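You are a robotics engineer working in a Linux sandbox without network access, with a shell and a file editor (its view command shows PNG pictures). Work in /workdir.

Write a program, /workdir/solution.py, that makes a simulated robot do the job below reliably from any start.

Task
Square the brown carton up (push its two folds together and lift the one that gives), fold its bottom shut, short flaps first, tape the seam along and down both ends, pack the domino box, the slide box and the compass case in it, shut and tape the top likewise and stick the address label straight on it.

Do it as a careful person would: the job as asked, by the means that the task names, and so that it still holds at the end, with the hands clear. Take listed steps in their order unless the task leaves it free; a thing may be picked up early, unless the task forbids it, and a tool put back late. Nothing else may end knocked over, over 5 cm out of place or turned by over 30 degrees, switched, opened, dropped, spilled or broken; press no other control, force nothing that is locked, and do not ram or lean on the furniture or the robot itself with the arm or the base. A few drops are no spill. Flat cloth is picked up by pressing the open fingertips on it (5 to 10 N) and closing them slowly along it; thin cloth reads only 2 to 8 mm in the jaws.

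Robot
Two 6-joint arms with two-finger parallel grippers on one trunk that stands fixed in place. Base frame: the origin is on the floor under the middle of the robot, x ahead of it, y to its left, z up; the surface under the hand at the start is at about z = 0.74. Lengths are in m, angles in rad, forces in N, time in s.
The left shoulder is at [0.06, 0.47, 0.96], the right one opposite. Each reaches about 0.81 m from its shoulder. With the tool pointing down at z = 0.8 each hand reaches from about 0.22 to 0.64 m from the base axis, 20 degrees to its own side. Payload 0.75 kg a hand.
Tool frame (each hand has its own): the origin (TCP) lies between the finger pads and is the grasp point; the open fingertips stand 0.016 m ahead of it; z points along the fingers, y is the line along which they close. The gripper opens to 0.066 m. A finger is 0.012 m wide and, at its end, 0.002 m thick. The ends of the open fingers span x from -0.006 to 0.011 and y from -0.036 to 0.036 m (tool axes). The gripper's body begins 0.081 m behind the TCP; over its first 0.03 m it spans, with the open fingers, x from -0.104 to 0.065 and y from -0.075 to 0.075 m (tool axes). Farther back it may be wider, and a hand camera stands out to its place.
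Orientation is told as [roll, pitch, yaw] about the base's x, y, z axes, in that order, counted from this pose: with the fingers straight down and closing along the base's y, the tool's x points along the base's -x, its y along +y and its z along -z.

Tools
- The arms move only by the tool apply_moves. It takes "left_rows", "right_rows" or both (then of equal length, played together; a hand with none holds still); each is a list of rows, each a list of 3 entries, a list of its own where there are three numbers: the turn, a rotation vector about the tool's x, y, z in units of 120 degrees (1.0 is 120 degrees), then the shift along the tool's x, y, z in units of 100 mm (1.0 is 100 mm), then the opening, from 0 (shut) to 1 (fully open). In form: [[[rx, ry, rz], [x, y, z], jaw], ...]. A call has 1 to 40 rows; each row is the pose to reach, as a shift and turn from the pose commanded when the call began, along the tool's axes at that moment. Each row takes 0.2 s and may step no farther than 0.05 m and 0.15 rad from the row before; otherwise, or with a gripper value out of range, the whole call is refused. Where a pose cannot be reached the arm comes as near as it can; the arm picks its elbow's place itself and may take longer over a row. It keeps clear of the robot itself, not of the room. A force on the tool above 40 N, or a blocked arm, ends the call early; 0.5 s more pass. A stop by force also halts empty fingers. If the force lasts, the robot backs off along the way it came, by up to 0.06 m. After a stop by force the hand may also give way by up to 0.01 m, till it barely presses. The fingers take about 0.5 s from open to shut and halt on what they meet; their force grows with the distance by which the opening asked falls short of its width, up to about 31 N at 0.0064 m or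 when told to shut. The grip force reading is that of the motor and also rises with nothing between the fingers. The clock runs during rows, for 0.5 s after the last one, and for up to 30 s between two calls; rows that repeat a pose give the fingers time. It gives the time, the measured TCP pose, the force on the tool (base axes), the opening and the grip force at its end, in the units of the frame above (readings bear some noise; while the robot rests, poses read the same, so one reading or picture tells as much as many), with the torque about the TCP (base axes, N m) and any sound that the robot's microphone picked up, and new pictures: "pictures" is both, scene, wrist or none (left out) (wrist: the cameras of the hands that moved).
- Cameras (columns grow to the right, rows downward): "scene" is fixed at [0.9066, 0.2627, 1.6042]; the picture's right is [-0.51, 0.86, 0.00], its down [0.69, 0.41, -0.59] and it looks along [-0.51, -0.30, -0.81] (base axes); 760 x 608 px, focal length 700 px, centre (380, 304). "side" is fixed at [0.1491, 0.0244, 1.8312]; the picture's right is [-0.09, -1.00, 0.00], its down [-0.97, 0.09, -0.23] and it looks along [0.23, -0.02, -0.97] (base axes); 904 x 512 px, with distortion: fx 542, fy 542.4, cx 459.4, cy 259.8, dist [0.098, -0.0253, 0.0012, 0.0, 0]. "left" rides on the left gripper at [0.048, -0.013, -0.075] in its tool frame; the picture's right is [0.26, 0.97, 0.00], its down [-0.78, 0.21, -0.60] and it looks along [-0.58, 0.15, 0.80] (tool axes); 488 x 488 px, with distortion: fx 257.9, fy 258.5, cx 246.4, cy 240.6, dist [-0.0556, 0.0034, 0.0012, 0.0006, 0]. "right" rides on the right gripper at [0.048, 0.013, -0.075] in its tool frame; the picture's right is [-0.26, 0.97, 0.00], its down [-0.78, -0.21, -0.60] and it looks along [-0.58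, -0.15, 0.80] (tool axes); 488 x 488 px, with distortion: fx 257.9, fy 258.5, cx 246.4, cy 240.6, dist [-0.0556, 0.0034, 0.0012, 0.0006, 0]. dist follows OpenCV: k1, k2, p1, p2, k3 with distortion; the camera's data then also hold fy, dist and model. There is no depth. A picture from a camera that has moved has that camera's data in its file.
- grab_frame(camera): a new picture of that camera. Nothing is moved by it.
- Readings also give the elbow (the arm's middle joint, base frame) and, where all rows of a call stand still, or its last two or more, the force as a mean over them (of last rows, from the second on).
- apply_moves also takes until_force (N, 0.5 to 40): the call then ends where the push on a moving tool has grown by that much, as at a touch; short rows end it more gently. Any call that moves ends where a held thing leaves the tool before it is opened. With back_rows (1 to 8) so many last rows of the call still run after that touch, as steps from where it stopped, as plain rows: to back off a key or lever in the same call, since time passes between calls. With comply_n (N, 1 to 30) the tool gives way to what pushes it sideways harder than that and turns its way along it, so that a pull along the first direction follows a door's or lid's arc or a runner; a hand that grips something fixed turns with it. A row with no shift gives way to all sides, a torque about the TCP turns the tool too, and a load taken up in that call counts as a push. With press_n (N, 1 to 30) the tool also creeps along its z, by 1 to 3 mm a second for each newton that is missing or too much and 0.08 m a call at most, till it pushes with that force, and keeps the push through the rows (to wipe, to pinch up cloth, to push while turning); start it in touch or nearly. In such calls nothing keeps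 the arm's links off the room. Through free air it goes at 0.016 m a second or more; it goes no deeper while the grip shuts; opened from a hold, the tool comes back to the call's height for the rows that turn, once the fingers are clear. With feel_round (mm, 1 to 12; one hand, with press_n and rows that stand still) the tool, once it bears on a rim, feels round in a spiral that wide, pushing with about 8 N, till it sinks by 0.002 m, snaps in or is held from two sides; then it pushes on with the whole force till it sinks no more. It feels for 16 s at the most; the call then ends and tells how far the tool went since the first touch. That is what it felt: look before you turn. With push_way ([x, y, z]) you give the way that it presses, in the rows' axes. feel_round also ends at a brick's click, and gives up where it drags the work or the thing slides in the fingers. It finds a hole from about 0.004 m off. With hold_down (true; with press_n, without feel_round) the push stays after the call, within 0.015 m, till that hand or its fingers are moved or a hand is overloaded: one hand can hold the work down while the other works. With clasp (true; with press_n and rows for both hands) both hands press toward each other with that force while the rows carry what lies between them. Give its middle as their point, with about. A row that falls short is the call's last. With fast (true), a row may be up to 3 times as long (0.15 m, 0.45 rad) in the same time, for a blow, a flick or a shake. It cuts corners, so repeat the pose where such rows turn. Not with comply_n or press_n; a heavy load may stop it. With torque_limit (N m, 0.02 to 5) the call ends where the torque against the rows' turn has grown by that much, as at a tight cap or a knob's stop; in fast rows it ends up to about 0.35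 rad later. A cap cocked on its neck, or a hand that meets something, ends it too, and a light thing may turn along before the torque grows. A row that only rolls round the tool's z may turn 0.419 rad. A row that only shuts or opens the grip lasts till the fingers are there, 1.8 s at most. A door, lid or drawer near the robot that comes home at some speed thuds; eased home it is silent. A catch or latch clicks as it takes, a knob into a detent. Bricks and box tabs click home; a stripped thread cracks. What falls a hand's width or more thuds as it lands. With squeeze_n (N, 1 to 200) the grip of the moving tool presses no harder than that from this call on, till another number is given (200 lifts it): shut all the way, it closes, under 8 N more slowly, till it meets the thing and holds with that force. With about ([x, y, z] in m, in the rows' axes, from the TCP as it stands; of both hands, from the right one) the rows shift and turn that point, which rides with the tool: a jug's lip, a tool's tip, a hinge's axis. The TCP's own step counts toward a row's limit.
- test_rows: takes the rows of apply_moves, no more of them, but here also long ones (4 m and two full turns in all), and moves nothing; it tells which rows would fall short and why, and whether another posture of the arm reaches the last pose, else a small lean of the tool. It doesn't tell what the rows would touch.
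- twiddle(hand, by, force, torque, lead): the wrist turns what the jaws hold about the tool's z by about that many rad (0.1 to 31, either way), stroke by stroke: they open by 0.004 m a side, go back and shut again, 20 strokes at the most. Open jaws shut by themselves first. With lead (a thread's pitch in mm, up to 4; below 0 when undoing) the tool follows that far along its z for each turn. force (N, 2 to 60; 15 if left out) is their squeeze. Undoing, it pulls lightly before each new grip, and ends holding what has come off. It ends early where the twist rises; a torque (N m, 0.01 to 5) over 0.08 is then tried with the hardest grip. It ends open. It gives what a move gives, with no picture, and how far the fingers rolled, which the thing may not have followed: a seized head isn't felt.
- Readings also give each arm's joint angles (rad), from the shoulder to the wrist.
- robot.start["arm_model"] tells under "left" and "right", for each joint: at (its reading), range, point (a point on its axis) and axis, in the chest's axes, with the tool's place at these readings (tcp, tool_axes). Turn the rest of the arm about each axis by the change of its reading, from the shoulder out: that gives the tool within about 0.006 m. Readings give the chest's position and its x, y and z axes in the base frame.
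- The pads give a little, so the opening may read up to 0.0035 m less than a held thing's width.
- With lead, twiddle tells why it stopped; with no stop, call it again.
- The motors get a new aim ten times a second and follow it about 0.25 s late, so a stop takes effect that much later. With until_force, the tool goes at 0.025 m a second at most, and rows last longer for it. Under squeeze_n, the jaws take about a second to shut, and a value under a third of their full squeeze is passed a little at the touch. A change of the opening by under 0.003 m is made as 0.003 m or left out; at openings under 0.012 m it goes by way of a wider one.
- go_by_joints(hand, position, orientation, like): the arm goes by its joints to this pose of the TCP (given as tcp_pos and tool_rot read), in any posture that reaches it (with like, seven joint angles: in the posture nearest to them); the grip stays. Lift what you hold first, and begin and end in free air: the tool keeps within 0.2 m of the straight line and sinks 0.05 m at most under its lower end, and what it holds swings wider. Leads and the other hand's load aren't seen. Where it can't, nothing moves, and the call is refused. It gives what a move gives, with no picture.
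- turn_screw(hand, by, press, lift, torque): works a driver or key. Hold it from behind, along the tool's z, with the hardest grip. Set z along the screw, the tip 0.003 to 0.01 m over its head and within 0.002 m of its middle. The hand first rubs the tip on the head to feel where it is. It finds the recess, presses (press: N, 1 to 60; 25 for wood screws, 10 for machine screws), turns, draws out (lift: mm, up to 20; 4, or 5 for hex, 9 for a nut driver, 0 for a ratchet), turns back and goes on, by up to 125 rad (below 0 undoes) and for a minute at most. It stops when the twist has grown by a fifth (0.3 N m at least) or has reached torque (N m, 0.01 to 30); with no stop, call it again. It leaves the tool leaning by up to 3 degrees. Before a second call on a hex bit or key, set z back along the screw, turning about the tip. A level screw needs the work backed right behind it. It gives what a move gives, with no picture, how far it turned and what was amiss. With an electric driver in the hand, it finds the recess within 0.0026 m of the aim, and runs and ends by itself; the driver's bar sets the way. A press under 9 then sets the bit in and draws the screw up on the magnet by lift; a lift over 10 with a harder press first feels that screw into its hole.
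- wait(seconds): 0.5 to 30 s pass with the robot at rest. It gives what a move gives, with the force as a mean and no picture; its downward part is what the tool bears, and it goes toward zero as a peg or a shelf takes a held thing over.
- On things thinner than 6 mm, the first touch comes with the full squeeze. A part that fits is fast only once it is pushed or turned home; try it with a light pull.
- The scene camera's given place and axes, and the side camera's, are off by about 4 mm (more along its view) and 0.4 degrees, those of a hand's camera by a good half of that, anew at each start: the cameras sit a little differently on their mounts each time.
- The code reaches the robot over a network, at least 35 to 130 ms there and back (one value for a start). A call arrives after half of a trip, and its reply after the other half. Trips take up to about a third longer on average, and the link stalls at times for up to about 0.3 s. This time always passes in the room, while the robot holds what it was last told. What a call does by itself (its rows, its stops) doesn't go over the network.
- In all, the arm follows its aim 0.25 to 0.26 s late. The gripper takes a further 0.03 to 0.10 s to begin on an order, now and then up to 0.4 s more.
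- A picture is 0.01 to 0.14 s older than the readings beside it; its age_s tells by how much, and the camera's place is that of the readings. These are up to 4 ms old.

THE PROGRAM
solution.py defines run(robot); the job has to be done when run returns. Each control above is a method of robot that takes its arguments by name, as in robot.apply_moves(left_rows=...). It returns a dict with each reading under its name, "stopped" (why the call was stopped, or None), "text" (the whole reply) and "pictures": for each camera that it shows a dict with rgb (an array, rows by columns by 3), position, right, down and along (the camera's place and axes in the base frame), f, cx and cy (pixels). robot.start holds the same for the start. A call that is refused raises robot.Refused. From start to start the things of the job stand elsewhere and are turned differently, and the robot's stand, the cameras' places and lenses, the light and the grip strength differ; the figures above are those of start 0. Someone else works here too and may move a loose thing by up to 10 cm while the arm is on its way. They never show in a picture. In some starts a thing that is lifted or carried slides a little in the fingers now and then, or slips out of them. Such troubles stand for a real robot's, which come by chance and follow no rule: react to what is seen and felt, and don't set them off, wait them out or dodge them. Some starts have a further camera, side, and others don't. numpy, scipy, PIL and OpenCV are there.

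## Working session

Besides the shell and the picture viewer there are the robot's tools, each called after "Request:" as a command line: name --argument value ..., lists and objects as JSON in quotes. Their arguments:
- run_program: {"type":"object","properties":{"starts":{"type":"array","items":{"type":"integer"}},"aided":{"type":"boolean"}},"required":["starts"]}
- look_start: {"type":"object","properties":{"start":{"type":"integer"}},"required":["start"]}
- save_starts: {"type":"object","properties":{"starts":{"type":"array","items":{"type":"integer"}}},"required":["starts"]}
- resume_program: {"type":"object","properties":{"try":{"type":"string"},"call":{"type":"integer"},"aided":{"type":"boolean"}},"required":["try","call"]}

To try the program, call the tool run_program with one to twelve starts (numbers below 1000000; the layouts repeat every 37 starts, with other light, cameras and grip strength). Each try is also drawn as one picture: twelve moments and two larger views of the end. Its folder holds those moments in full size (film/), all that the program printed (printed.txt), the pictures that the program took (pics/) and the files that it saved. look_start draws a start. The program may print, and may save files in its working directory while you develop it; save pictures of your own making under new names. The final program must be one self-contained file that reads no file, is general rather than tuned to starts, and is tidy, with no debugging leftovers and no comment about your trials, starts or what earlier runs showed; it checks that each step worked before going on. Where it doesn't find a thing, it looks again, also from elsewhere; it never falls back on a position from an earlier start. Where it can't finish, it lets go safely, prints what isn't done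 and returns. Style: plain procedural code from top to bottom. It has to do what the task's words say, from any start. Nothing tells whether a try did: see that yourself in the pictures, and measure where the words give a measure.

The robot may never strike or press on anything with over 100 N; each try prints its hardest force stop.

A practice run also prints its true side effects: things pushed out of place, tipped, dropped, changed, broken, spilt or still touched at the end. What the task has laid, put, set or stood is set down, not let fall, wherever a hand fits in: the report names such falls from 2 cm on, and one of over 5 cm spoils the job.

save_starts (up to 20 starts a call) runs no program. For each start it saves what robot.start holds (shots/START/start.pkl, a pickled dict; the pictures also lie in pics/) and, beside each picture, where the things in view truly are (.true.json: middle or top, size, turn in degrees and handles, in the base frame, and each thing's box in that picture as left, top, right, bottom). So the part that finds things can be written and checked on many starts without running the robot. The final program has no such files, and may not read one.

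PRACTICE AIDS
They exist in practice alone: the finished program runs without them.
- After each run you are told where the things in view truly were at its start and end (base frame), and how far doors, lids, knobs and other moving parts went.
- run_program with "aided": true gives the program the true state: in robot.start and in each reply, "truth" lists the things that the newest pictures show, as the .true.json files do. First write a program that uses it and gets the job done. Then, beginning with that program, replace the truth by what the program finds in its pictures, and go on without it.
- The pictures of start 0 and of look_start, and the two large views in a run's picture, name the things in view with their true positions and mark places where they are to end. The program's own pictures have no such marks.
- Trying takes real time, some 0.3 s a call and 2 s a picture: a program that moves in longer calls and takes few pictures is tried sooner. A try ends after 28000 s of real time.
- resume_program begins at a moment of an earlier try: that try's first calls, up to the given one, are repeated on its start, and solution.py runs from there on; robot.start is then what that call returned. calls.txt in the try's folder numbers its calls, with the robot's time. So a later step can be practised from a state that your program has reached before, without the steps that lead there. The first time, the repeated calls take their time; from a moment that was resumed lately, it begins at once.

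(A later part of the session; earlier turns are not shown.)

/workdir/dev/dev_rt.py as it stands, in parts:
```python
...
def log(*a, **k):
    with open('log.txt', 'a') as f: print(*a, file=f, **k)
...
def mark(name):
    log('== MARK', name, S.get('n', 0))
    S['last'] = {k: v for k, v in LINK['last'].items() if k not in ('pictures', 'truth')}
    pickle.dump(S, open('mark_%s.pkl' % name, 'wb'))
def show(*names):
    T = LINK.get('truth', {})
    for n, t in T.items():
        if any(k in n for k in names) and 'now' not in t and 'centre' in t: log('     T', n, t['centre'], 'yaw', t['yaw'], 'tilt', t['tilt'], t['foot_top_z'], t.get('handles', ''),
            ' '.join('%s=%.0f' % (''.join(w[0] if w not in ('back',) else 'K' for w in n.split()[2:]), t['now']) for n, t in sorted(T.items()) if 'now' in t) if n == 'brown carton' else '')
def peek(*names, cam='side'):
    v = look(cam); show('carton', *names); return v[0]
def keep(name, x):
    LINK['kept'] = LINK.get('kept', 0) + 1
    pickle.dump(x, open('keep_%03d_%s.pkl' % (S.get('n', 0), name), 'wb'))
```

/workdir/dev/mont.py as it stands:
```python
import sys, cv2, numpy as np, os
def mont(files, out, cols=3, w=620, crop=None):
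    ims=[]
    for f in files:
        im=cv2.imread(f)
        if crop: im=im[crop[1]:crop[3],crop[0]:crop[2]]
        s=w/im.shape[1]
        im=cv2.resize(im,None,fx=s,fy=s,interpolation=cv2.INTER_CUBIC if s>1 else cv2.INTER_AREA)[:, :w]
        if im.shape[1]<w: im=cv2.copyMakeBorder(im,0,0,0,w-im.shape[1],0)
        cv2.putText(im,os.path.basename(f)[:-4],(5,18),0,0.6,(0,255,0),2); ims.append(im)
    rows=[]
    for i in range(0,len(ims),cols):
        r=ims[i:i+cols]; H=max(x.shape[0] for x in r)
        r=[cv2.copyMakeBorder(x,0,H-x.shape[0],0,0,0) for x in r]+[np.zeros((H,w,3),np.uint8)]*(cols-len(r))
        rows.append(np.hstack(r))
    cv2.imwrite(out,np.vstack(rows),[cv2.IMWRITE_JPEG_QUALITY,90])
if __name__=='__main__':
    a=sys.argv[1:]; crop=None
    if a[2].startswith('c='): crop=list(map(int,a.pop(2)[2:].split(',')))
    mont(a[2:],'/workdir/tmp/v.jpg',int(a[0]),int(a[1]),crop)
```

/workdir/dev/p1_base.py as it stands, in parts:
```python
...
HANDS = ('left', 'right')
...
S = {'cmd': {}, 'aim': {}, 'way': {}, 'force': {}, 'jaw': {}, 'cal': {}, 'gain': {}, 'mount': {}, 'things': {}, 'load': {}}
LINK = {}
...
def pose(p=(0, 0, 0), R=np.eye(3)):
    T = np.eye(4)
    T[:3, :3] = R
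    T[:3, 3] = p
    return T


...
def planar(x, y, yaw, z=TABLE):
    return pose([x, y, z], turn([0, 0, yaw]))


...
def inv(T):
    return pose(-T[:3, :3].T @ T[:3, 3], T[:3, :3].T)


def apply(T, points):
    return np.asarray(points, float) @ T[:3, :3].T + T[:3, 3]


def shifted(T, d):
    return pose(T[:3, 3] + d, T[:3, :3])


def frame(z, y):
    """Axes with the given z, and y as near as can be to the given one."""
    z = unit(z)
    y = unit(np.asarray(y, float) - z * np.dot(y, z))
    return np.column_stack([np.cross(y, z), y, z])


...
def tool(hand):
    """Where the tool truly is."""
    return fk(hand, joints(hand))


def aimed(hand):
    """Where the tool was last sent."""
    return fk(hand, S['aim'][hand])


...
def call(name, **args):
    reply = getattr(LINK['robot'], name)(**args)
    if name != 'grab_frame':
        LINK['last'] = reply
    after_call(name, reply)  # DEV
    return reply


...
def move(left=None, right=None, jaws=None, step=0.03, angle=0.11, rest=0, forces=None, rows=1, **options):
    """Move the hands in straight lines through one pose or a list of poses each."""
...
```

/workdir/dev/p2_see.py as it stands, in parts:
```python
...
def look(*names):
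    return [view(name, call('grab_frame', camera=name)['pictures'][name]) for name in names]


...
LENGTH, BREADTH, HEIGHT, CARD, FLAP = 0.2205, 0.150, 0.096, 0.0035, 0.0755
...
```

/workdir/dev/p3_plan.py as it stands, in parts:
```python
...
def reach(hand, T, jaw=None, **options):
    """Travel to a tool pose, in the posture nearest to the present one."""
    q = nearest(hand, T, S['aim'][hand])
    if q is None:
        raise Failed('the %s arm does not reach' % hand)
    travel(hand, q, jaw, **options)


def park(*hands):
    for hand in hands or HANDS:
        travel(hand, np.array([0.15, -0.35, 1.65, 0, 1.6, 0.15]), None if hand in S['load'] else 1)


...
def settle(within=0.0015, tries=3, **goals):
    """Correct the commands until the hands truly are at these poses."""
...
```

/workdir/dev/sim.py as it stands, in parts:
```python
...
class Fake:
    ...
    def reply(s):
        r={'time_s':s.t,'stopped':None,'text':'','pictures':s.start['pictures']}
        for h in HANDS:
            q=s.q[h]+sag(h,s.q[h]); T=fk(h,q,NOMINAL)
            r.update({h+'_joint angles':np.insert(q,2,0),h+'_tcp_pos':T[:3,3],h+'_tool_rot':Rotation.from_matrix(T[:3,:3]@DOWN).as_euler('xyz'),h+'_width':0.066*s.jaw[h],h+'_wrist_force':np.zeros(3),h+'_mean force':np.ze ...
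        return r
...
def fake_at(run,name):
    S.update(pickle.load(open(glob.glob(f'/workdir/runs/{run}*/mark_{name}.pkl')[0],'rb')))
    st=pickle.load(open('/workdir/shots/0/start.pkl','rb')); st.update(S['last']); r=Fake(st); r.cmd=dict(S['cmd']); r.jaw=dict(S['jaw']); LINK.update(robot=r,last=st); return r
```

Request:
resume_program --try "009_start9" --call 54 --aided true

```text
start 9: the program ran to its end; ended at 148 s after 58 calls; force stops 0; side effects: lot carton back is still touched; picture: runs/013_start9/film.png
truly, at the start (base frame, m): brown carton middle [0.45, 0.067, 0.742], turned -90.0 degrees; domino box middle [0.402, 0.382, 0.758], turned 126.0 degrees; brown carton inside top [0.408, 0.067, 0.818], turned -90.0 degrees; slide box middle [0.284, 0.271, 0.758], turned -89.0 degrees; compass case middle [0.492, -0.448, 0.755], turned -164.0 degrees; address label middle [0.526, 0.308, 0.815], turned -90.0 degrees; brown carton back bottom flap middle [0.364, -0.082, 0.751], turned to 0.0 degrees (shut 90.0, open 0.0); label feeder middle [0.561, 0.307, 0.777], turned -90.0 degrees; brown carton back wall middle [0.45, -0.082, 0.751], turned to 178.0 degrees (shut 90.0, open 0.0); brown carton front bottom flap middle [0.364, 0.067, 0.742], turned to 0.0 degrees (shut 90.0, open 0.0); brown carton back top flap middle [0.536, -0.082, 0.751], turned to 0.0 degrees (shut 90.0, open 0.0); brown carton left bottom flap middle [0.368, 0.103, 0.748], turned to 0.0 degrees (shut 90.0, open 0.0); blue tape gun middle [0.454, -0.304, 0.769], turned 10.0 degrees; brown carton left wall middle [0.45, 0.103, 0.748], turned to 2.0 degrees (shut 90.0, open 0.0); brown carton front top flap middle [0.536, 0.067, 0.742], turned to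 0.0 degrees (shut 90.0, open 0.0); brown carton left top flap middle [0.532, 0.103, 0.748], turned to 0.0 degrees (shut 90.0, open 0.0)
truly, at the end (base frame, m): brown carton middle [0.461, 0.068, 0.743], turned -90.0 degrees; domino box middle [0.402, 0.382, 0.758], turned 126.0 degrees; brown carton inside top [0.419, 0.067, 0.819], turned -90.0 degrees; slide box middle [0.284, 0.271, 0.758], turned -89.0 degrees; compass case middle [0.492, -0.448, 0.755], turned -164.0 degrees; address label middle [0.526, 0.308, 0.815], turned -90.0 degrees; brown carton left wall middle [0.46, 0.103, 0.749], turned to 2.0 degrees (shut 90.0, open 0.0); brown carton back wall middle [0.462, -0.082, 0.751], turned to 178.0 degrees (shut 90.0, open 0.0); brown carton left bottom flap middle [0.378, 0.102, 0.749], turned to 0.0 degrees (shut 90.0, open 0.0); brown carton left top flap middle [0.543, 0.103, 0.749], turned to 0.0 degrees (shut 90.0, open 0.0); brown carton back bottom flap middle [0.375, -0.083, 0.751], turned to 0.1 degrees (shut 90.0, open 0.0); brown carton front bottom flap middle [0.374, 0.067, 0.743], turned to 0.1 degrees (shut 90.0, open 0.0); brown carton back top flap middle [0.548, -0.082, 0.751], turned to 0.1 degrees (shut 90.0, open 0.0); brown carton front top flap middle [0.547, 0.068, 0.743], turned to 0.0 degrees (shut 90.0, open 0.0); blue tape gun middle [0.454, -0.304, 0.769], turned 10.0 degrees; label feeder middle [0.561, 0.307, 0.777], turned -90.0 degrees
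truly, parts that move: brown carton back bottom flap turns from 90 (shut) to 0 (open) degrees: 0 at the start, 0 to 0.1 on the way, 0.1 at the end; brown carton back wall turns from 90 (shut) to 0 (open) degrees: 178 at the start, 174.1 to 178 on the way, 178 at the end; brown carton front bottom flap turns from 90 (shut) to 0 (open) degrees: 0 at the start, 0 to 0.1 on the way, 0.1 at the end; brown carton back top flap turns from 90 (shut) to 0 (open) degrees: 0 at the start, 0 to 0.1 on the way, 0.1 at the end; brown carton left bottom flap turns from 90 (shut) to 0 (open) degrees: 0 at the start, 0 to 0 on the way, 0 at the end; brown carton left wall turns from 90 (shut) to 0 (open) degrees: 2 at the start, 2 to 5.9 on the way, 2 at the end; brown carton front top flap turns from 90 (shut) to 0 (open) degrees: 0 at the start, 0 to 0 on the way, 0 at the end; brown carton left top flap turns from 90 (shut) to 0 (open) degrees: 0 at the start, 0 to 0 on the way, 0 at the end
```

```bash
cd /workdir; cut -c1-190 runs/013_start9/log.txt | sed 's/Ktf.*lw=/lw=/; s/rbf.*//'
```

```text
#55 t=97 | l [0.446 0.159 0.865] e[-3 1 2] r[ 0.1 0.1 -0.1] F[-3 3 0] w65.9 | r [ 0.344 -0.427 1.151] e[0 1 3] r[ 0. -0.7 -0. ] F[1 1 1] w65.9
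#56 t=101 | r [ 0.446 -0.172 0.863] e[-1 -2 2] r[-0.3 0.1 0.1] F[-3 -2 1] w65.9
TRIAL 0.003 0.008
#62 t=107 | l [0.448 0.15 0.767] e[0 0 1] r[0. 0. 0.1] F[-4 6 2] w65.9 | r [ 0.446 -0.162 0.77 ] e[-1 0 1] r[0. 0.2 0. ] F[-3 -5 1] w65.9
    tips [array([-185. ,   -0.5,    3.9]), array([185.1,  -1.4,   8.7])]
     T brown carton [0.45, 0.069, 0.742] yaw -90.0 tilt 0 [0.74, 0.743]  Kbf=0 lw=2 
#66 t=109 | l [0.449 0.15 0.767] e[1 0 1] r[ 0.2 -0.1 -0.2] F[-4 14 2] w65.9 | r [ 0.447 -0.161 0.77 ] e[0 1 1] r[-0.1 -0.1 0.3] F[ -4 -14 1] w65.9
    tips [array([-185.1,    1. ,    3.9]), array([184.4,   0.3,   8.9])]
     T brown carton [0.452, 0.069, 0.742] yaw -90.0 tilt 0 [0.74, 0.744]  Kbf=0 lw=2
#68 t=111 | l [0.449 0.15 0.767] e[1 0 1] r[ 0.2 -0.1 -0.3] F[-3 14 1] w65.9 | r [ 0.447 -0.161 0.774] e[ 0 1 -3] r[-0.3 0.1 0.3] F[ 0 -11 -3] w65.9
    tips [array([-184.9,    1.1,    3.9]), array([184.7,  -0. ,  12.9])]
     T brown carton [0.452, 0.069, 0.742] yaw -90.0 tilt 0 [0.74, 0.744]  Kbf=0 lw=4
#70 t=112 | l [0.45 0.15 0.768] e[ 2 -1 1] r[ 0.2 -0.3 -0.4] F[-3 25 0] w66.1 | r [ 0.448 -0.16 0.78 ] e[ 1 1 -1] r[-0.2 -0.2 0.4] F[ 3 -21 -2] w66.1
    tips [array([-184.4,    1.8,    4.1]), array([184. ,   0.9,  19. ])]
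     T brown carton [0.452, 0.069, 0.742] yaw -90.0 tilt 0 [0.74, 0.744]  Kbf=0 lw=6
#72 t=114 | l [0.45 0.151 0.767] e[2 0 1] r[ 0. -0.3 -0.4] F[0 1 0] w65.9 | r [ 0.45 -0.161 0.782] e[ 2 1 -3] r[-0.1 -0.5 0.3] F[2 1 0] w65.9 STOP stopped in row 4 (left hand): the arm was b
#73 t=114
#74 t=115 | l [0.45 0.15 0.767] e[0 0 0] r[-0. 0. -0.] F[-1 2 0] w65.9
    tips [array([-185.2,    2.3,    3.9]), array([184.8,   2.3,  20.8])]
     T brown carton [0.453, 0.069, 0.742] yaw -90.0 tilt 0 [0.74, 0.744]  Kbf=0 lw=2
#76 t=117 | l [0.449 0.151 0.767] e[1 0 0] r[ 0. -0.1 -0.1] F[ 4 -2 -1] w65.9 | r [ 0.448 -0.162 0.771] e[1 0 2] r[-0.1 -0.3 0.3] F[1 0 1] w65.9
TRIAL 0.0015 0.0065
#82 t=123 | l [0.448 0.151 0.765] e[-1 0 0] r[-0.1 0.1 0. ] F[-4 6 3] w65.9 | r [ 0.447 -0.162 0.768] e[0 0 1] r[ 0. 0.2 -0.3] F[-4 -6 0] w65.9
    tips [array([-185.4,   -0.7,    1.8]), array([185.4,  -0.4,   7.3])]
     T brown carton [0.453, 0.068, 0.742] yaw -90.0 tilt 0 [0.74, 0.744]  Kbf=0 lw=2
#84 t=125 | l [0.449 0.15 0.765] e[1 0 0] r[ 0.2 0. -0.2] F[-4 14 1] w65.9 | r [ 0.448 -0.161 0.769] e[0 1 1] r[-0.2 -0.1 0. ] F[ -3 -14 1] w65.9
    tips [array([-185.1,    0.8,    1.7]), array([184.8,   0.5,   8. ])]
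     T brown carton [0.455, 0.069, 0.742] yaw -90.0 tilt 0 [0.74, 0.744]  Kbf=0 lw=2
#86 t=126 | l [0.449 0.15 0.765] e[1 0 0] r[ 0.2 -0.1 -0.1] F[-3 14 0] w65.9 | r [ 0.447 -0.161 0.773] e[ 0 1 -2] r[-0.3 -0.2 0.3] F[ 1 -10 -3] w65.9
    tips [array([-185. ,    0.9,    1.7]), array([184.8,   0.2,  12.4])]
     T brown carton [0.455, 0.069, 0.742] yaw -90.0 tilt 0 [0.74, 0.744]  Kbf=0 lw=4
#88 t=128 | l [0.45 0.15 0.765] e[ 2 -1 0] r[ 0.2 -0.3 -0.4] F[-4 24 0] w66.1 | r [ 0.448 -0.161 0.778] e[ 1 1 -1] r[-0.3 -0.1 0.4] F[ 1 -20 -2] w66.1
    tips [array([-184.4,    1.8,    1.7]), array([184.2,   0.8,  17.6])]
     T brown carton [0.455, 0.069, 0.742] yaw -90.0 tilt 0 [0.74, 0.744]  Kbf=0 lw=6
#90 t=129 | l [0.45 0.151 0.765] e[2 0 0] r[ 0. -0.2 -0.3] F[0 0 0] w65.9 | r [ 0.45 -0.161 0.781] e[ 2 1 -2] r[-0.1 -0.3 0.4] F[2 2 0] w65.9 STOP stopped in row 4 (right hand): the arm was 
#91 t=130
#92 t=131 | l [0.45 0.151 0.765] e[0 0 0] r[-0. -0. -0.1] F[1 0 0] w65.9
    tips [array([-185.6,    2. ,    1.5]), array([184.8,   2.5,  20. ])]
     T brown carton [0.456, 0.068, 0.742] yaw -90.0 tilt 0 [0.74, 0.743]  Kbf=0 lw=2
#94 t=133 | l [0.449 0.151 0.765] e[1 0 0] r[0. 0.2 0.1] F[ 4 -2 -2] w65.9 | r [ 0.449 -0.162 0.769] e[1 0 1] r[-0.1 -0.3 0.2] F[1 1 2] w65.9
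TRIAL 0.004 0.009
#100 t=139 | l [0.447 0.15 0.768] e[-1 0 0] r[ 0.2 0.1 -0. ] F[-4 6 1] w65.9 | r [ 0.447 -0.162 0.771] e[0 0 1] r[ 0.2 0. -0.1] F[-4 -6 2] w65.9
    tips [array([-185.1,   -0.9,    4.1]), array([185.3,  -0.1,   9.6])]
     T brown carton [0.457, 0.069, 0.742] yaw -90.0 tilt 0 [0.74, 0.744]  Kbf=0 lw=2
#102 t=140 | l [0.449 0.149 0.768] e[ 0 -1 1] r[ 0.2 0. -0. ] F[-3 14 1] w65.9 | r [ 0.448 -0.162 0.771] e[1 0 1] r[-0.2 -0.2 0.3] F[ -2 -13 -1] w65.9
    tips [array([-184.1,    0.5,    4.8]), array([185.2,   1.1,   9.7])]
     T brown carton [0.459, 0.068, 0.742] yaw -89.0 tilt 0 [0.74, 0.744]  Kbf=0 lw=2
#104 t=142 | l [0.449 0.149 0.768] e[ 1 -1 1] r[ 0.2 -0.1 -0.1] F[-2 13 1] w65.9 | r [ 0.447 -0.162 0.775] e[ 0 0 -3] r[-0.4 0.1 0.4] F[ 1 -12 -4] w65.9
    tips [array([-183.9,    0.7,    4.8]), array([185.6,   0.3,  14.1])]
     T brown carton [0.458, 0.068, 0.744] yaw -90.0 tilt 1 [0.741, 0.747]  Kbf=0 lw=2
#106 t=144 | l [0.45 0.149 0.768] e[ 2 -2 1] r[ 0.2 -0.3 -0.4] F[-4 25 0] w66.1 | r [ 0.449 -0.161 0.781] e[ 1 1 -1] r[-0.2 -0.3 0.4] F[ 2 -21 -2] w66.1
    tips [array([-183.7,    1.9,    4.8]), array([184.6,   1.7,  19.7])]
     T brown carton [0.46, 0.068, 0.742] yaw -90.0 tilt 0 [0.74, 0.744]  Kbf=0 lw=6
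#108 t=145 | l [0.45 0.15 0.768] e[ 2 -1 1] r[ 0. -0.4 -0.3] F[ 0 -1 0] w65.9 | r [ 0.45 -0.162 0.782] e[ 2 0 -4] r[-0.1 -0.2 0.4] F[2 1 1] w65.9 STOP stopped in row 4 (right hand): the arm 
#109 t=146
#110 t=146 | l [0.451 0.15 0.768] e[0 0 0] r[-0.1 0. -0. ] F[ 2 0 -1] w65.9
    tips [array([-184.4,    2.5,    4.6]), array([185.5,   2.5,  20.7])]
     T brown carton [0.461, 0.068, 0.742] yaw -90.0 tilt 0 [0.74, 0.744]  Kbf=0 lw=2
#112 t=148 | l [0.449 0.151 0.767] e[ 0 0 -1] r[ 0.1 0. -0. ] F[ 3 -2 -2] w65.9 | r [ 0.449 -0.163 0.772] e[ 1 -1 2] r[-0.1 -0.3 0.2] F[0 0 1] w65.9
```

```bash
cd /workdir/dev; cat > x2.py <<'EOF'
def experiment(robot):
    F=planar(*S['flat']); del S['things']['unknown']; u=F[:3,0]
    half=(LENGTH+BREADTH)/2
    def P(side,x,z,deg,y=0.033):
        R=frame(-Z*np.cos(np.radians(deg))-side*u*np.sin(np.radians(deg)),u if side<0 else -u)
        return pose(apply(F,[x,0,z])-R@[0.002,-y,0.016],R)
    Lp=lambda x,z,d: P(-1,x,z,d,-0.002)
    Rp=lambda x,z,d: P(1,x,z,d)
    def tips(): log('    tips',[np.round(apply(inv(F)@tool(h),[0.002,y,0.016])*1000,1) for h,y in zip(HANDS,(0.002,-0.033))])
    reach('left',Lp(-half-0.008,0.1,24),0); reach('right',Rp(half+0.008,0.1,9),1)
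    move(Lp(-half-0.008,0.02,24),Rp(half+0.008,0.025,9),step=0.02)
    move(Lp(-half-0.008,0.003,24),Rp(half+0.008,0.007,9),step=0.006); settle(0.0007,left=Lp(-half-0.008,0.003,24),right=Rp(half+0.008,0.007,9))
    for f,z in ((3,0),(14,0),(14,0.012)):
        move(Lp(-half,0.003,24),Rp(half,0.007+z,9),step=0.004,rows=5,forces={'left':f*u,'right':-f*u}); tips(); peek()
    def arc(t):
        s=0.1*np.clip((t-20)/50,0,1); a=np.radians(t); x=-half+s
        return Lp(x-0.0035*np.sin(a),0.003,max(24,t-48)),Rp(x+LENGTH+0.15*np.cos(a)+0.0035*np.sin(a),0.002+0.15*np.sin(a)-0.008*min(1,t/60),9+9*min(1,t/60))
    for a,b,f in ((7,15,8),(15,40,3),(40,65,2),(65,90,1)):
        w=[arc(t) for t in np.linspace(a,b,5)[1:]]
        move([x[0] for x in w],[x[1] for x in w],step=0.008,forces={'left':f*u,'right':-f*u}); tips(); peek()
    look('left','right','scene'); move(jaws={'left':0}); mark('up')
    move(right=shifted(aimed('right'),0.06*u+0.01*Z),step=0.006,forces={'left':0*u,'right':0*u}); peek()
    call('wait',seconds=10); peek()
EOF
python3 build.py x2.py 009 cal
```

```text
resume 009_start9 call 54
```

Request:
resume_program --try "009_start9" --call 54 --aided true

```text
start 9: the program ran to its end; ended at 104 s after 2 calls; force stops 0; side effects: none; picture: runs/014_start9/film.png
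truly, at the start (base frame, m): brown carton middle [0.45, 0.067, 0.742], turned -90.0 degrees; domino box middle [0.402, 0.382, 0.758], turned 126.0 degrees; brown carton inside top [0.408, 0.067, 0.818], turned -90.0 degrees; slide box middle [0.284, 0.271, 0.758], turned -89.0 degrees; compass case middle [0.492, -0.448, 0.755], turned -164.0 degrees; address label middle [0.526, 0.308, 0.815], turned -90.0 degrees; brown carton back bottom flap middle [0.364, -0.082, 0.751], turned to 0.0 degrees (shut 90.0, open 0.0); label feeder middle [0.561, 0.307, 0.777], turned -90.0 degrees; brown carton back wall middle [0.45, -0.082, 0.751], turned to 178.0 degrees (shut 90.0, open 0.0); brown carton front bottom flap middle [0.364, 0.067, 0.742], turned to 0.0 degrees (shut 90.0, open 0.0); brown carton back top flap middle [0.536, -0.082, 0.751], turned to 0.0 degrees (shut 90.0, open 0.0); brown carton left bottom flap middle [0.368, 0.103, 0.748], turned to 0.0 degrees (shut 90.0, open 0.0); blue tape gun middle [0.454, -0.304, 0.769], turned 10.0 degrees; brown carton left wall middle [0.45, 0.103, 0.748], turned to 2.0 degrees (shut 90.0, open 0.0); brown carton front top flap middle [0.536, 0.067, 0.742], turned to 0.0 degrees (shut 90.0, open 0.0); brown carton left top flap middle [0.532, 0.103, 0.748], turned to 0.0 degrees (shut 90.0, open 0.0)
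truly, at the end (base frame, m): brown carton middle [0.45, 0.067, 0.742], turned -90.0 degrees; domino box middle [0.402, 0.382, 0.758], turned 126.0 degrees; brown carton inside top [0.408, 0.067, 0.818], turned -90.0 degrees; slide box middle [0.284, 0.271, 0.758], turned -89.0 degrees; compass case middle [0.492, -0.448, 0.755], turned -164.0 degrees; address label middle [0.526, 0.308, 0.815], turned -90.0 degrees; brown carton left wall middle [0.45, 0.103, 0.748], turned to 2.0 degrees (shut 90.0, open 0.0); brown carton back wall middle [0.45, -0.082, 0.751], turned to 178.0 degrees (shut 90.0, open 0.0); blue tape gun middle [0.454, -0.304, 0.769], turned 10.0 degrees; brown carton left bottom flap middle [0.368, 0.103, 0.748], turned to 0.0 degrees (shut 90.0, open 0.0); brown carton left top flap middle [0.532, 0.103, 0.748], turned to 0.0 degrees (shut 90.0, open 0.0); brown carton back bottom flap middle [0.364, -0.082, 0.751], turned to 0.0 degrees (shut 90.0, open 0.0); brown carton back top flap middle [0.536, -0.082, 0.751], turned to 0.0 degrees (shut 90.0, open 0.0); label feeder middle [0.561, 0.307, 0.777], turned -90.0 degrees; brown carton front bottom flap middle [0.364, 0.067, 0.742], turned to 0.0 degrees (shut 90.0, open 0.0); brown carton front top flap middle [0.536, 0.067, 0.742], turned to 0.0 degrees (shut 90.0, open 0.0)
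truly, parts that move: brown carton back bottom flap turns from 90 (shut) to 0 (open) degrees: 0 at the start, 0 to 0 on the way, 0 at the end; brown carton back wall turns from 90 (shut) to 0 (open) degrees: 178 at the start, 178 to 178 on the way, 178 at the end; brown carton front bottom flap turns from 90 (shut) to 0 (open) degrees: 0 at the start, 0 to 0 on the way, 0 at the end; brown carton back top flap turns from 90 (shut) to 0 (open) degrees: 0 at the start, 0 to 0 on the way, 0 at the end; brown carton left bottom flap turns from 90 (shut) to 0 (open) degrees: 0 at the start, 0 to 0 on the way, 0 at the end; brown carton left wall turns from 90 (shut) to 0 (open) degrees: 2 at the start, 2 to 2 on the way, 2 at the end; brown carton front top flap turns from 90 (shut) to 0 (open) degrees: 0 at the start, 0 to 0 on the way, 0 at the end; brown carton left top flap turns from 90 (shut) to 0 (open) degrees: 0 at the start, 0 to 0 on the way, 0 at the end
Traceback (most recent call last):
  File "solution.py", line 934, in run
    experiment(robot)
    ~~~~~~~~~~^^^^^^^
  File "solution.py", line 910, in experiment
    move(Lp(-half-0.008,0.02,24),Rp(half+0.008,0.025,9),step=0.02)
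    ~~~~^^^^^^^^^^^^^^^^^^^^^^^^^^^^^^^^^^^^^^^^^^^^^^^^^^^^^^^^^^
  File "solution.py", line 294, in move
    raise Failed('the %s arm does not reach' % hand)
<run_path>.Failed: the left arm does not reach
```

```bash
cd /workdir; cut -c1-190 runs/014_start9/log.txt | sed 's/Ktf.*lw=/lw=/; s/rbf.*//' | tail -32;  python3 dev/mont.py 4 450 $(ls runs/014_start9/pics/*.png | tail -5 | head -4)
```

```text
#55 t=101 | l [0.444 0.197 0.853] e[ 0 2 -1] r[ 0.2 0.2 -0. ] F[0 1 1] w0.0 | r [ 0.344 -0.426 1.152] e[0 1 4] r[ 0. -0.7 -0. ] F[0 1 0] w65.9
#56 t=104 | r [ 0.446 -0.171 0.863] e[-1 -1 2] r[-0.3 0. 0. ] F[-3 -2 1] w65.9
Traceback (most recent call last):
  File "solution.py", line 934, in run
    experiment(robot)
    ~~~~~~~~~~^^^^^^^
  File "solution.py", line 910, in experiment
    move(Lp(-half-0.008,0.02,24),Rp(half+0.008,0.025,9),step=0.02)
    ~~~~^^^^^^^^^^^^^^^^^^^^^^^^^^^^^^^^^^^^^^^^^^^^^^^^^^^^^^^^^^
  File "solution.py", line 294, in move
    raise Failed('the %s arm does not reach' % hand)
<run_path>.Failed: the left arm does not reach
ls: cannot access 'runs/014_start9/pics/*.png': No such file or directory
Traceback (most recent call last):
  File "/workdir/dev/mont.py", line 19, in <module>
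    if a[2].startswith('c='): crop=list(map(int,a.pop(2)[2:].split(',')))
       ~^^^
IndexError: list index out of range
```

View /workdir/tmp/v.jpg

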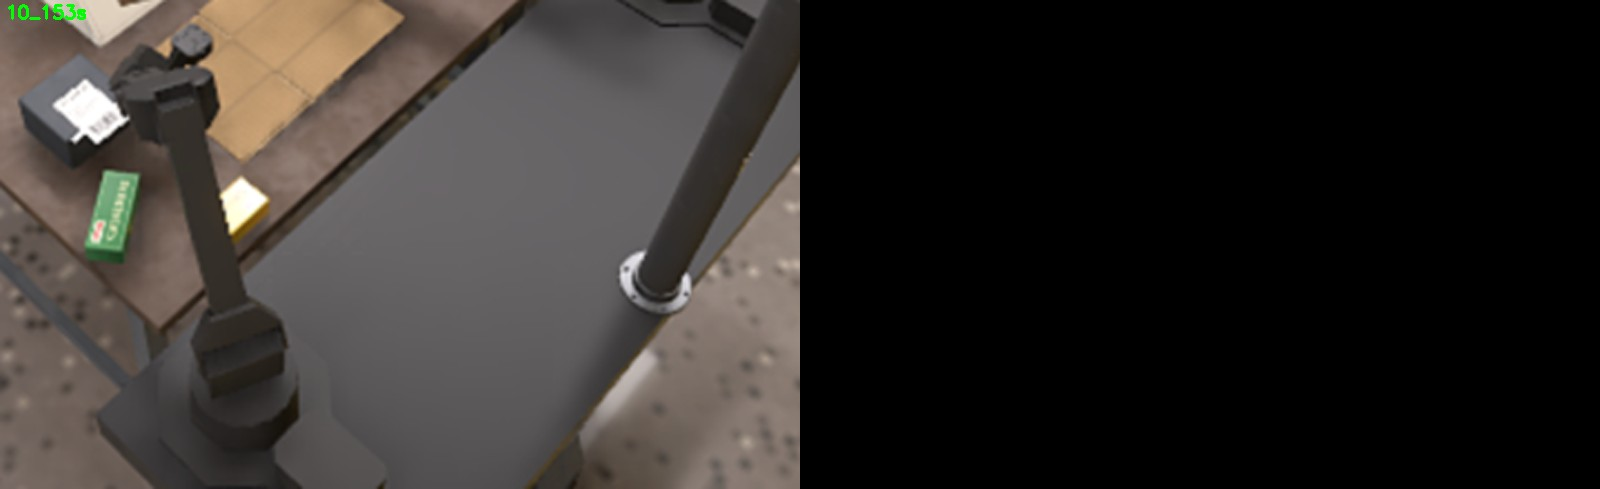

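```bash
cd /workdir/dev; cat > dry.py <<'EOF'
"""dry.py EXP RUN MARK"""
import sys
exec(open('/workdir/dev/sim.py').read())
exec(compile(open('/workdir/dev/'+sys.argv[1]).read(),sys.argv[1],'exec'))
VERBOSE=len(sys.argv)>4
r=fake_at(sys.argv[2],sys.argv[3])
for h in HANDS: S['force'].setdefault(h,np.zeros(3))
try: experiment(r); print('dry ok, t=%.0f'%r.t)
except Exception: print(traceback.format_exc()[-900:])
EOF
cat > go.sh <<'EOF'
#!/bin/bash
cd /workdir/dev; python3 dry.py "$@"; python3 build.py $1 $2 $3
EOF
cat > lg.sh <<'EOF'
#!/bin/bash
# lg.sh [n lines] : log of the newest run
d=$(ls -d /workdir/runs/* | tail -1); cut -c1-${2:-200} $d/log.txt | tail -${1:-60}
EOF
cat > pm.sh <<'EOF'
#!/bin/bash
# pm.sh COLS WIDTH SED-RANGE [crop] [pattern]: montage of the newest run's pictures
d=$(ls -d /workdir/runs/* | tail -1); rm -f /workdir/tmp/v.jpg
python3 /workdir/dev/mont.py $1 $2 $4 $(ls $d/pics/*$5*.png | sed -n "$3")
EOF
chmod +x *.sh
sed -i "s/u if side<0 else -u)/-u)/; s/Lp=lambda x,z,d: P(-1,x,z,d,-0.002)/Lp=lambda x,z,d: P(-1,x,z,d,0.002)/; s/zip(HANDS,(0.002,-0.033))/zip(HANDS,(-0.002,-0.033))/" x2.py; ./go.sh x2.py 009 cal
```

```text
   travel(hand, q, jaw, **options)
    ~~~~~~^^^^^^^^^^^^^^^^^^^^^^^^^
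  File "/workdir/dev/p3_plan.py", line 85, in travel
    if not swing({hand: list(nodes[way[1:]])}, None if jaw is None else {hand: jaw}):
           ~~~~~^^^^^^^^^^^^^^^^^^^^^^^^^^^^^^^^^^^^^^^^^^^^^^^^^^^^^^^^^^^^^^^^^^^^
  File "/workdir/dev/p1_base.py", line 311, in swing
    return play(paths, jaws)
  File "/workdir/dev/p1_base.py", line 275, in play
    reply = call('apply_moves', **args)
  File "/workdir/dev/p1_base.py", line 213, in call
    after_call(name, reply)  # DEV
    ~~~~~~~~~~^^^^^^^^^^^^^
  File "/workdir/dev/dev_rt.py", line 16, in after_call
    LINK.setdefault('raw', []).append((h, joints(h), S['cmd'][h], r[h + '_wrist_force'], r[h + '_ft_torque'], S['aim'][h]))
                                                                                         ~^^^^^^^^^^^^^^^^^^
KeyError: 'left_ft_torque'

resume 009_start9 call 54
```

```bash
cd /workdir/dev; sed -i "s/h+'_gripper_force':0/h+'_gripper_force':0,h+'_ft_torque':np.zeros(3)/" sim.py; python3 - <<'EOF'
s=open('dev_rt.py').read()
i=s.index('def show('); j=s.index('def peek(')
s=s[:i]+'''def show(*names):
    T = LINK.get('truth', {})
    now = lambda n: '%.0f' % T['brown carton ' + n]['now'] if 'brown carton ' + n in T else '?'
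    for n, t in T.items():
        if any(k in n for k in names) and 'now' not in t and 'centre' in t and n != 'brown carton': log('     T', n, t['centre'], 'yaw', t['yaw'], 'tilt', t['tilt'], t['foot_top_z'])
    if 'carton' in names and T:
        t = T.get('brown carton')
        log('     C', *([t['centre'], 'yaw', t['yaw'], 'tilt', t['tilt']] if t else []), 'corner', now('left wall'), now('right wall'), *[e + ' ' + ','.join(now('%s %s flap' % (w, e)) for w in ('front', 'right', 'back', 'left')) for e in ('bottom', 'top')])
'''+s[j:]
open('dev_rt.py','w').write(s)
EOF
sed -i 's/\[-900:\]/[-500:]/' dry.py; ./go.sh x2.py 009 cal
```

```text
dry ok, t=37
resume 009_start9 call 54
```

Request:
resume_program --try "009_start9" --call 54 --aided true

```text
start 9: the program ran to its end; ended at 134 s after 29 calls; force stops 0; side effects: lot carton back is still touched; lot carton left is still touched; picture: runs/015_start9/film.png
truly, at the start (base frame, m): brown carton middle [0.45, 0.067, 0.742], turned -90.0 degrees; domino box middle [0.402, 0.382, 0.758], turned 126.0 degrees; brown carton inside top [0.408, 0.067, 0.818], turned -90.0 degrees; slide box middle [0.284, 0.271, 0.758], turned -89.0 degrees; compass case middle [0.492, -0.448, 0.755], turned -164.0 degrees; address label middle [0.526, 0.308, 0.815], turned -90.0 degrees; brown carton back bottom flap middle [0.364, -0.082, 0.751], turned to 0.0 degrees (shut 90.0, open 0.0); label feeder middle [0.561, 0.307, 0.777], turned -90.0 degrees; brown carton back wall middle [0.45, -0.082, 0.751], turned to 178.0 degrees (shut 90.0, open 0.0); brown carton front bottom flap middle [0.364, 0.067, 0.742], turned to 0.0 degrees (shut 90.0, open 0.0); brown carton back top flap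 middle [0.536, -0.082, 0.751], turned to 0.0 degrees (shut 90.0, open 0.0); brown carton left bottom flap middle [0.368, 0.103, 0.748], turned to 0.0 degrees (shut 90.0, open 0.0); blue tape gun middle [0.454, -0.304, 0.769], turned 10.0 degrees; brown carton left wall middle [0.45, 0.103, 0.748], turned to 2.0 degrees (shut 90.0, open 0.0); brown carton front top flap middle [0.536, 0.067, 0.742], turned to 0.0 degrees (shut 90.0, open 0.0); brown carton left top flap middle [0.532, 0.103, 0.748], turned to 0.0 degrees (shut 90.0, open 0.0)
truly, at the end (base frame, m): brown carton middle [0.452, -0.022, 0.752], turned -90.0 degrees; domino box middle [0.402, 0.382, 0.758], turned 126.0 degrees; brown carton inside top [0.41, -0.014, 0.829], turned -90.0 degrees; slide box middle [0.284, 0.271, 0.758], turned -89.0 degrees; compass case middle [0.492, -0.448, 0.755], turned -164.0 degrees; address label middle [0.526, 0.308, 0.815], turned -90.0 degrees; brown carton left wall middle [0.452, 0.052, 0.81], turned to 54.3 degrees (shut 90.0, open 0.0); brown carton back wall middle [0.452, -0.097, 0.886], turned to 125.7 degrees (shut 90.0, open 0.0); brown carton right wall middle [0.451, -0.171, 0.829], turned to 54.3 degrees (shut 90.0, open 0.0); brown carton left top flap middle [0.535, 0.051, 0.809], turned to 0.0 degrees (shut 90.0, open 0.0); brown carton left bottom flap middle [0.37, 0.052, 0.81], turned to 0.0 degrees (shut 90.0, open 0.0); brown carton right bottom flap middle [0.369, -0.17, 0.829], turned to -0.0 degrees (shut 90.0, open 0.0); brown carton right top flap middle [0.533, -0.171, 0.828], turned to -0.0 degrees (shut 90.0, open 0.0); brown carton back bottom flap middle [0.365, -0.097, 0.886], turned to 0.0 degrees (shut 90.0, open 0.0); brown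 carton back top flap middle [0.538, -0.097, 0.885], turned to 0.0 degrees (shut 90.0, open 0.0); brown carton front top flap middle [0.538, -0.022, 0.752], turned to 0.0 degrees (shut 90.0, open 0.0)
truly, parts that move: brown carton back bottom flap turns from 90 (shut) to 0 (open) degrees: 0 at the start, 0 to 0 on the way, 0 at the end; brown carton back wall turns from 90 (shut) to 0 (open) degrees: 178 at the start, 94.6 to 178 on the way, 125.7 at the end; brown carton front bottom flap turns from 90 (shut) to 0 (open) degrees: 0 at the start, 0 to 0.1 on the way, 0 at the end; brown carton back top flap turns from 90 (shut) to 0 (open) degrees: 0 at the start, 0 to 0 on the way, 0 at the end; brown carton left bottom flap turns from 90 (shut) to 0 (open) degrees: 0 at the start, 0 to 0 on the way, 0 at the end; brown carton left wall turns from 90 (shut) to 0 (open) degrees: 2 at the start, 2 to 85.4 on the way, 54.3 at the end; brown carton front top flap turns from 90 (shut) to 0 (open) degrees: 0 at the start, 0 to 0 on the way, 0 at the end; brown carton left top flap turns from 90 (shut) to 0 (open) degrees: 0 at the start, 0 to 0 on the way, 0 at the end
```

```bash
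cd /workdir/dev; ./lg.sh 30; ./pm.sh 4 450 '8,11p'
```

```text
#59 t=104 | l [0.451 0.194 0.757] e[-1 0 -1] r[ 0.1 -0.1 -0.2] F[-3 2 1] w0.0 | r [ 0.448 -0.169 0.768] e[-1 1 1] r[-0.1 0.1 0.2] F[-4 -2 2] w65.9
#60 t=105 | l [0.449 0.195 0.757] e[-1 0 -1] r[ 0.1 0.1 -0.4] F[ 3 -2 -2] w0.0 | r [ 0.448 -0.169 0.768] e[0 2 0] r[ 0. -0. 0.3] F[2 2 0] w65.9
#61 t=106 | r [ 0.446 -0.171 0.766] e[-1 1 -2] r[-0.1 0.1 -0.1] F[ 4 4 -3] w65.9
#62 t=107 | l [0.447 0.186 0.757] e[-2 0 0] r[ 0.1 -0.1 -0.2] F[-4 6 2] w0.0 | r [ 0.447 -0.162 0.769] e[-1 0 1] r[0. 0.1 0. ] F[-4 -7 1] w65.9
    tips [array([-184.9,   -1.6,    2.8]), array([185. ,  -0.8,   7.9])]
     C [0.45, 0.069, 0.742] yaw -90.0 tilt 0 corner 2 2 bottom ?,-0,0,0 top ?,-0,0,0
#64 t=109 | l [0.449 0.186 0.757] e[ 1 -1 1] r[ 0.1 -0.4 -0.3] F[-3 15 1] w0.0 | r [ 0.448 -0.161 0.769] e[1 1 1] r[-0.1 -0.2 0.3] F[ -2 -15 1] w66.1
    tips [array([-184.3,    0.9,    3.6]), array([184.7,   1.1,   8.3])]
     C [0.451, 0.069, 0.742] yaw -90.0 tilt 0 corner 2 2 bottom ?,-0,0,0 top ?,-0,0,0
#66 t=110 | l [0.449 0.186 0.757] e[ 1 -1 1] r[ 0.1 -0.4 -0.3] F[-3 15 1] w0.0 | r [ 0.447 -0.161 0.777] e[-1 1 -3] r[-0.3 0.3 0.5] F[ 1 -13 -3] w65.9
    tips [array([-184.1,    1.1,    3.7]), array([184.4,  -0.6,  16.2])]
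     C [0.451, 0.068, 0.742] yaw -90.0 tilt 0 corner 5 5 bottom ?,-0,0,0 top ?,-0,0,0
#68 t=112 | l [0.449 0.186 0.757] e[ 1 -2 1] r[ 0. -0.4 -0.8] F[1 8 0] w0.0 | r [ 0.445 -0.159 0.797] e[-2 0 -4] r[-0.6 0. 0.5] F[ 0 -8 -3] w65.9
    tips [array([-184.6,    1. ,    3.6]), array([181.8,  -1.7,  35.5])]
     C [0.45, 0.069, 0.743] yaw -90.0 tilt 1 corner 11 11 bottom ?,-0,0,0 top ?,-0,0,0
#70 t=114 | l [0.453 0.161 0.756] e[ 5 12 -1] r[0.4 0.2 0.8] F[-3 9 3] w0.0 | r [ 0.451 -0.177 0.855] e[ 3 -6 -2] r[-0.6 -0.1 -0.1] F[ 4 -2 -1] w65.9
    tips [array([-159.4,    5. ,    2. ]), array([198.5,   3.5,  91.4])]
     C [0.453, 0.044, 0.76] yaw -90.0 tilt 10 corner 10 10 bottom ?,-0,0,0 top 0,-0,0,0
#72 t=116 | l [0.456 0.112 0.755] e[ 8 12 -1] r[ 0.3 -0.2 0.8] F[-5 9 4] w0.0 | r [ 0.45 -0.175 0.895] e[ 3 -3 0] r[-0.4 -0.1 -0.1] F[ 0 -2 -1] w65.9
    tips [array([-110.4,    8.2,    1.6]), array([195.3,   2.8, 129.9])]
     C [0.455, -0.008, 0.743] yaw -90.0 tilt 0 corner 56 56 bottom ?,-0,0,0 top 0,-0,0,0
#74 t=119 | l [0.453 0.1 0.753] e[5 6 0] r[ 0.4 -0.2 0.4] F[0 4 1] w0.0 | r [ 0.451 -0.12 0.918] e[ 4 -1 9] r[ 0.3 -0.8 -0.4] F[-4 -5 6] w65.9
    tips [array([-94.5,   4.7,   2.8]), array([140.1,   3.9, 152.4])]
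     C [0.454, -0.023, 0.743] yaw -89.0 tilt 0 corner 85 85 bottom ?,-0,0,0 top 0,-0,0,0
#79 t=120 | l [0.453 0.1 0.753] e[4 6 0] r[ 0.3 -0.1 0.6] F[0 3 4] w0.0
== MARK up 79
#80 t=123 | l [0.453 0.1 0.753] e[4 6 0] r[ 0.1 -0. 0.8] F[1 2 5] w0.0 | r [ 0.448 -0.18 0.917] e[ 1 -1 -2] r[-0. 0.1 0.2] F[ 5 3 -1] w65.9
     C [0.452, -0.022, 0.752] yaw -90.0 tilt 5 corner 55 55 bottom 0,-0,0,0 top 0,-0,0,0
#82 t=134
     C [0.452, -0.022, 0.752] yaw -90.0 tilt 5 corner 54 54 bottom 0,-0,0,0 top 0,-0,0,0
```

View /workdir/tmp/v.jpg

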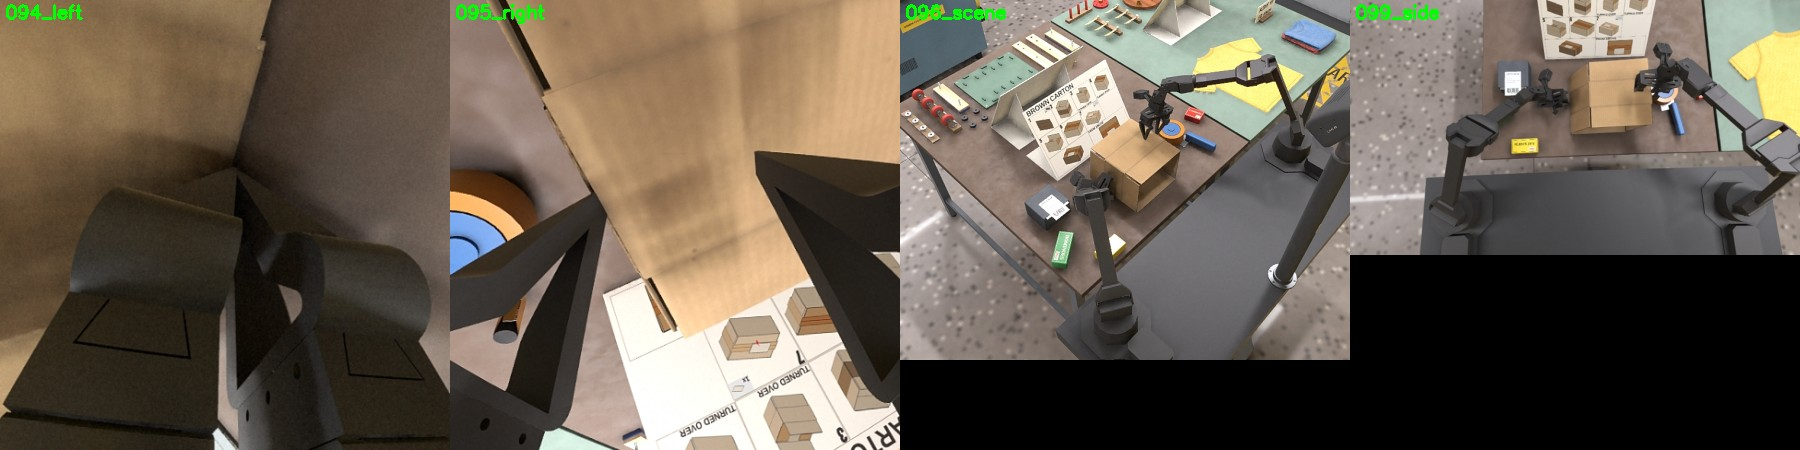

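```bash
cd /workdir/dev; cat > x4.py <<'EOF'
def experiment(robot):
    F=planar(*S['flat']); u=F[:3,0]; half=(LENGTH+BREADTH)/2
    move(right=tool('right'),forces={'right':-8*Z-2*u},rows=4); T0=tool('right')
    move(left=shifted(aimed('left'),-0.03*u+0.02*Z),forces={'left':0*u}); park('left'); peek()
    def at(t):
        a=np.radians([85,t]); return shifted(T0,0.15*(np.diff(np.cos(a))*u+np.diff(np.sin(a))*Z))
    last=85
    for t in (110,135,100,70,50,30):
        move(right=[at(x) for x in np.linspace(last,t,5)[1:]],step=0.008,forces={'right':(-8 if t>=100 else -4 if t>70 else 0)*Z}); last=t; peek()
        if t==135: call('wait',seconds=5)
        if t==70: move(right=shifted(aimed('right'),0.04*u+0.05*Z),step=0.01); peek(); call('wait',seconds=5); peek(); break
EOF
./go.sh x4.py 015 up
```

```text
dry ok, t=30
resume 015_start9 call 79
```

Request:
resume_program --try "015_start9" --call 79 --aided true

```text
start 9: the program ran to its end; ended at 152 s after 17 calls; force stops 0; side effects: none; picture: runs/016_start9/film.png
truly, at the start (base frame, m): brown carton middle [0.45, 0.067, 0.742], turned -90.0 degrees; domino box middle [0.402, 0.382, 0.758], turned 126.0 degrees; brown carton inside top [0.408, 0.067, 0.818], turned -90.0 degrees; slide box middle [0.284, 0.271, 0.758], turned -89.0 degrees; compass case middle [0.492, -0.448, 0.755], turned -164.0 degrees; address label middle [0.526, 0.308, 0.815], turned -90.0 degrees; brown carton back bottom flap middle [0.364, -0.082, 0.751], turned to 0.0 degrees (shut 90.0, open 0.0); label feeder middle [0.561, 0.307, 0.777], turned -90.0 degrees; brown carton back wall middle [0.45, -0.082, 0.751], turned to 178.0 degrees (shut 90.0, open 0.0); brown carton front bottom flap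 middle [0.364, 0.067, 0.742], turned to 0.0 degrees (shut 90.0, open 0.0); brown carton back top flap middle [0.536, -0.082, 0.751], turned to 0.0 degrees (shut 90.0, open 0.0); brown carton left bottom flap middle [0.368, 0.103, 0.748], turned to 0.0 degrees (shut 90.0, open 0.0); blue tape gun middle [0.454, -0.304, 0.769], turned 10.0 degrees; brown carton left wall middle [0.45, 0.103, 0.748], turned to 2.0 degrees (shut 90.0, open 0.0); brown carton front top flap middle [0.536, 0.067, 0.742], turned to 0.0 degrees (shut 90.0, open 0.0); brown carton left top flap middle [0.532, 0.103, 0.748], turned to 0.0 degrees (shut 90.0, open 0.0)
truly, at the end (base frame, m): brown carton middle [0.454, 0.062, 0.742], turned -90.0 degrees; domino box middle [0.402, 0.382, 0.758], turned 126.0 degrees; brown carton inside top [0.412, 0.062, 0.819], turned -90.0 degrees; slide box middle [0.284, 0.271, 0.758], turned -89.0 degrees; compass case middle [0.492, -0.448, 0.755], turned -164.0 degrees; address label middle [0.526, 0.308, 0.815], turned -90.0 degrees; brown carton back wall middle [0.453, -0.064, 0.827], turned to 147.1 degrees (shut 90.0, open 0.0); brown carton right wall middle [0.453, -0.112, 0.783], turned to 32.9 degrees (shut 90.0, open 0.0); brown carton back top flap middle [0.54, -0.064, 0.827], turned to 0.1 degrees (shut 90.0, open 0.0); brown carton back bottom flap middle [0.367, -0.063, 0.827], turned to 0.1 degrees (shut 90.0, open 0.0); brown carton right top flap middle [0.536, -0.112, 0.783], turned to 0.1 degrees (shut 90.0, open 0.0); brown carton right bottom flap middle [0.371, -0.112, 0.783], turned to 0.1 degrees (shut 90.0, open 0.0); blue tape gun middle [0.454, -0.304, 0.769], turned 10.0 degrees; brown carton front top flap middle [0.54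, 0.062, 0.742], turned to -0.0 degrees (shut 90.0, open 0.0); brown carton front bottom flap middle [0.367, 0.062, 0.742], turned to -0.0 degrees (shut 90.0, open 0.0); brown carton left wall middle [0.454, 0.11, 0.786], turned to 32.9 degrees (shut 90.0, open 0.0)
truly, parts that move: brown carton back bottom flap turns from 90 (shut) to 0 (open) degrees: 0 at the start, 0 to 0.1 on the way, 0.1 at the end; brown carton back wall turns from 90 (shut) to 0 (open) degrees: 178 at the start, 94.6 to 178 on the way, 147.1 at the end; brown carton front bottom flap turns from 90 (shut) to 0 (open) degrees: 0 at the start, 0 to 0 on the way, -0 at the end; brown carton back top flap turns from 90 (shut) to 0 (open) degrees: 0 at the start, 0 to 0.1 on the way, 0.1 at the end; brown carton left bottom flap turns from 90 (shut) to 0 (open) degrees: 0 at the start, 0 to 0.2 on the way, 0.2 at the end; brown carton left wall turns from 90 (shut) to 0 (open) degrees: 2 at the start, 2 to 85.4 on the way, 32.9 at the end; brown carton front top flap turns from 90 (shut) to 0 (open) degrees: 0 at the start, 0 to 0 on the way, -0 at the end; brown carton left top flap turns from 90 (shut) to 0 (open) degrees: 0 at the start, 0 to 0.2 on the way, 0.2 at the end
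```

```bash
cd /workdir/dev; ./lg.sh 30
```

```text
#80 t=122 | l [0.453 0.1 0.753] e[ 5 6 -1] r[ 0.2 -0. 0.7] F[0 4 6] w0.0 | r [ 0.451 -0.121 0.918] e[ 0 -1 0] r[-0.1 0.1 0.1] F[ 0 -1 3] w65.9
#81 t=122 | l [0.451 0.128 0.77 ] e[ 3 4 -3] r[0.6 0.2 0.3] F[ 3 -2 -4] w0.0
#82 t=126 | l [0.345 0.424 1.152] e[ 0 -1 3] r[-0.4 -0.4 -0.1] F[ 1 0 -2] w65.7
     C [0.454, 0.062, 0.742] yaw -90.0 tilt 0 corner 33 33 bottom -0,0,0,? top -0,0,0,?
#84 t=129 | r [ 0.448 -0.06 0.896] e[ -3 -3 -13] r[-1.5 1. 0.2] F[-6 -4 0] w65.9
     C [0.454, 0.062, 0.742] yaw -90.0 tilt 0 corner 33 33 bottom -0,0,0,0 top -0,0,0,?
#86 t=132 | r [ 0.448 -0.006 0.862] e[ -3 -4 -13] r[-1.6 0.9 0.2] F[-6 -5 0] w65.9
     C [0.454, 0.062, 0.742] yaw -90.0 tilt 0 corner 33 33 bottom -0,0,0,0 top ?,0,0,0
#88 t=138
#89 t=141 | r [ 0.448 -0.086 0.902] e[ -3 -4 -14] r[-1.6 1.5 0.1] F[ 5 3 -1] w65.9
     C [0.454, 0.062, 0.742] yaw -90.0 tilt 0 corner 33 33 bottom -0,0,0,0 top -0,0,0,?
#91 t=144 | r [ 0.451 -0.159 0.908] e[ 0 0 -2] r[-0.4 0.4 -0. ] F[5 4 0] w65.9
     C [0.454, 0.062, 0.742] yaw -90.0 tilt 0 corner 33 33 bottom -0,0,0,? top -0,0,0,?
#93 t=146 | r [ 0.451 -0.2 0.96 ] e[0 0 0] r[-0. -0.2 0.1] F[4 2 0] w65.9
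     C [0.454, 0.062, 0.742] yaw -90.0 tilt 0 corner 33 33 bottom -0,0,0,? top -0,0,0,?
#95 t=152
     C [0.454, 0.062, 0.742] yaw -90.0 tilt 0 corner 33 33 bottom -0,0,0,? top -0,0,0,?
```

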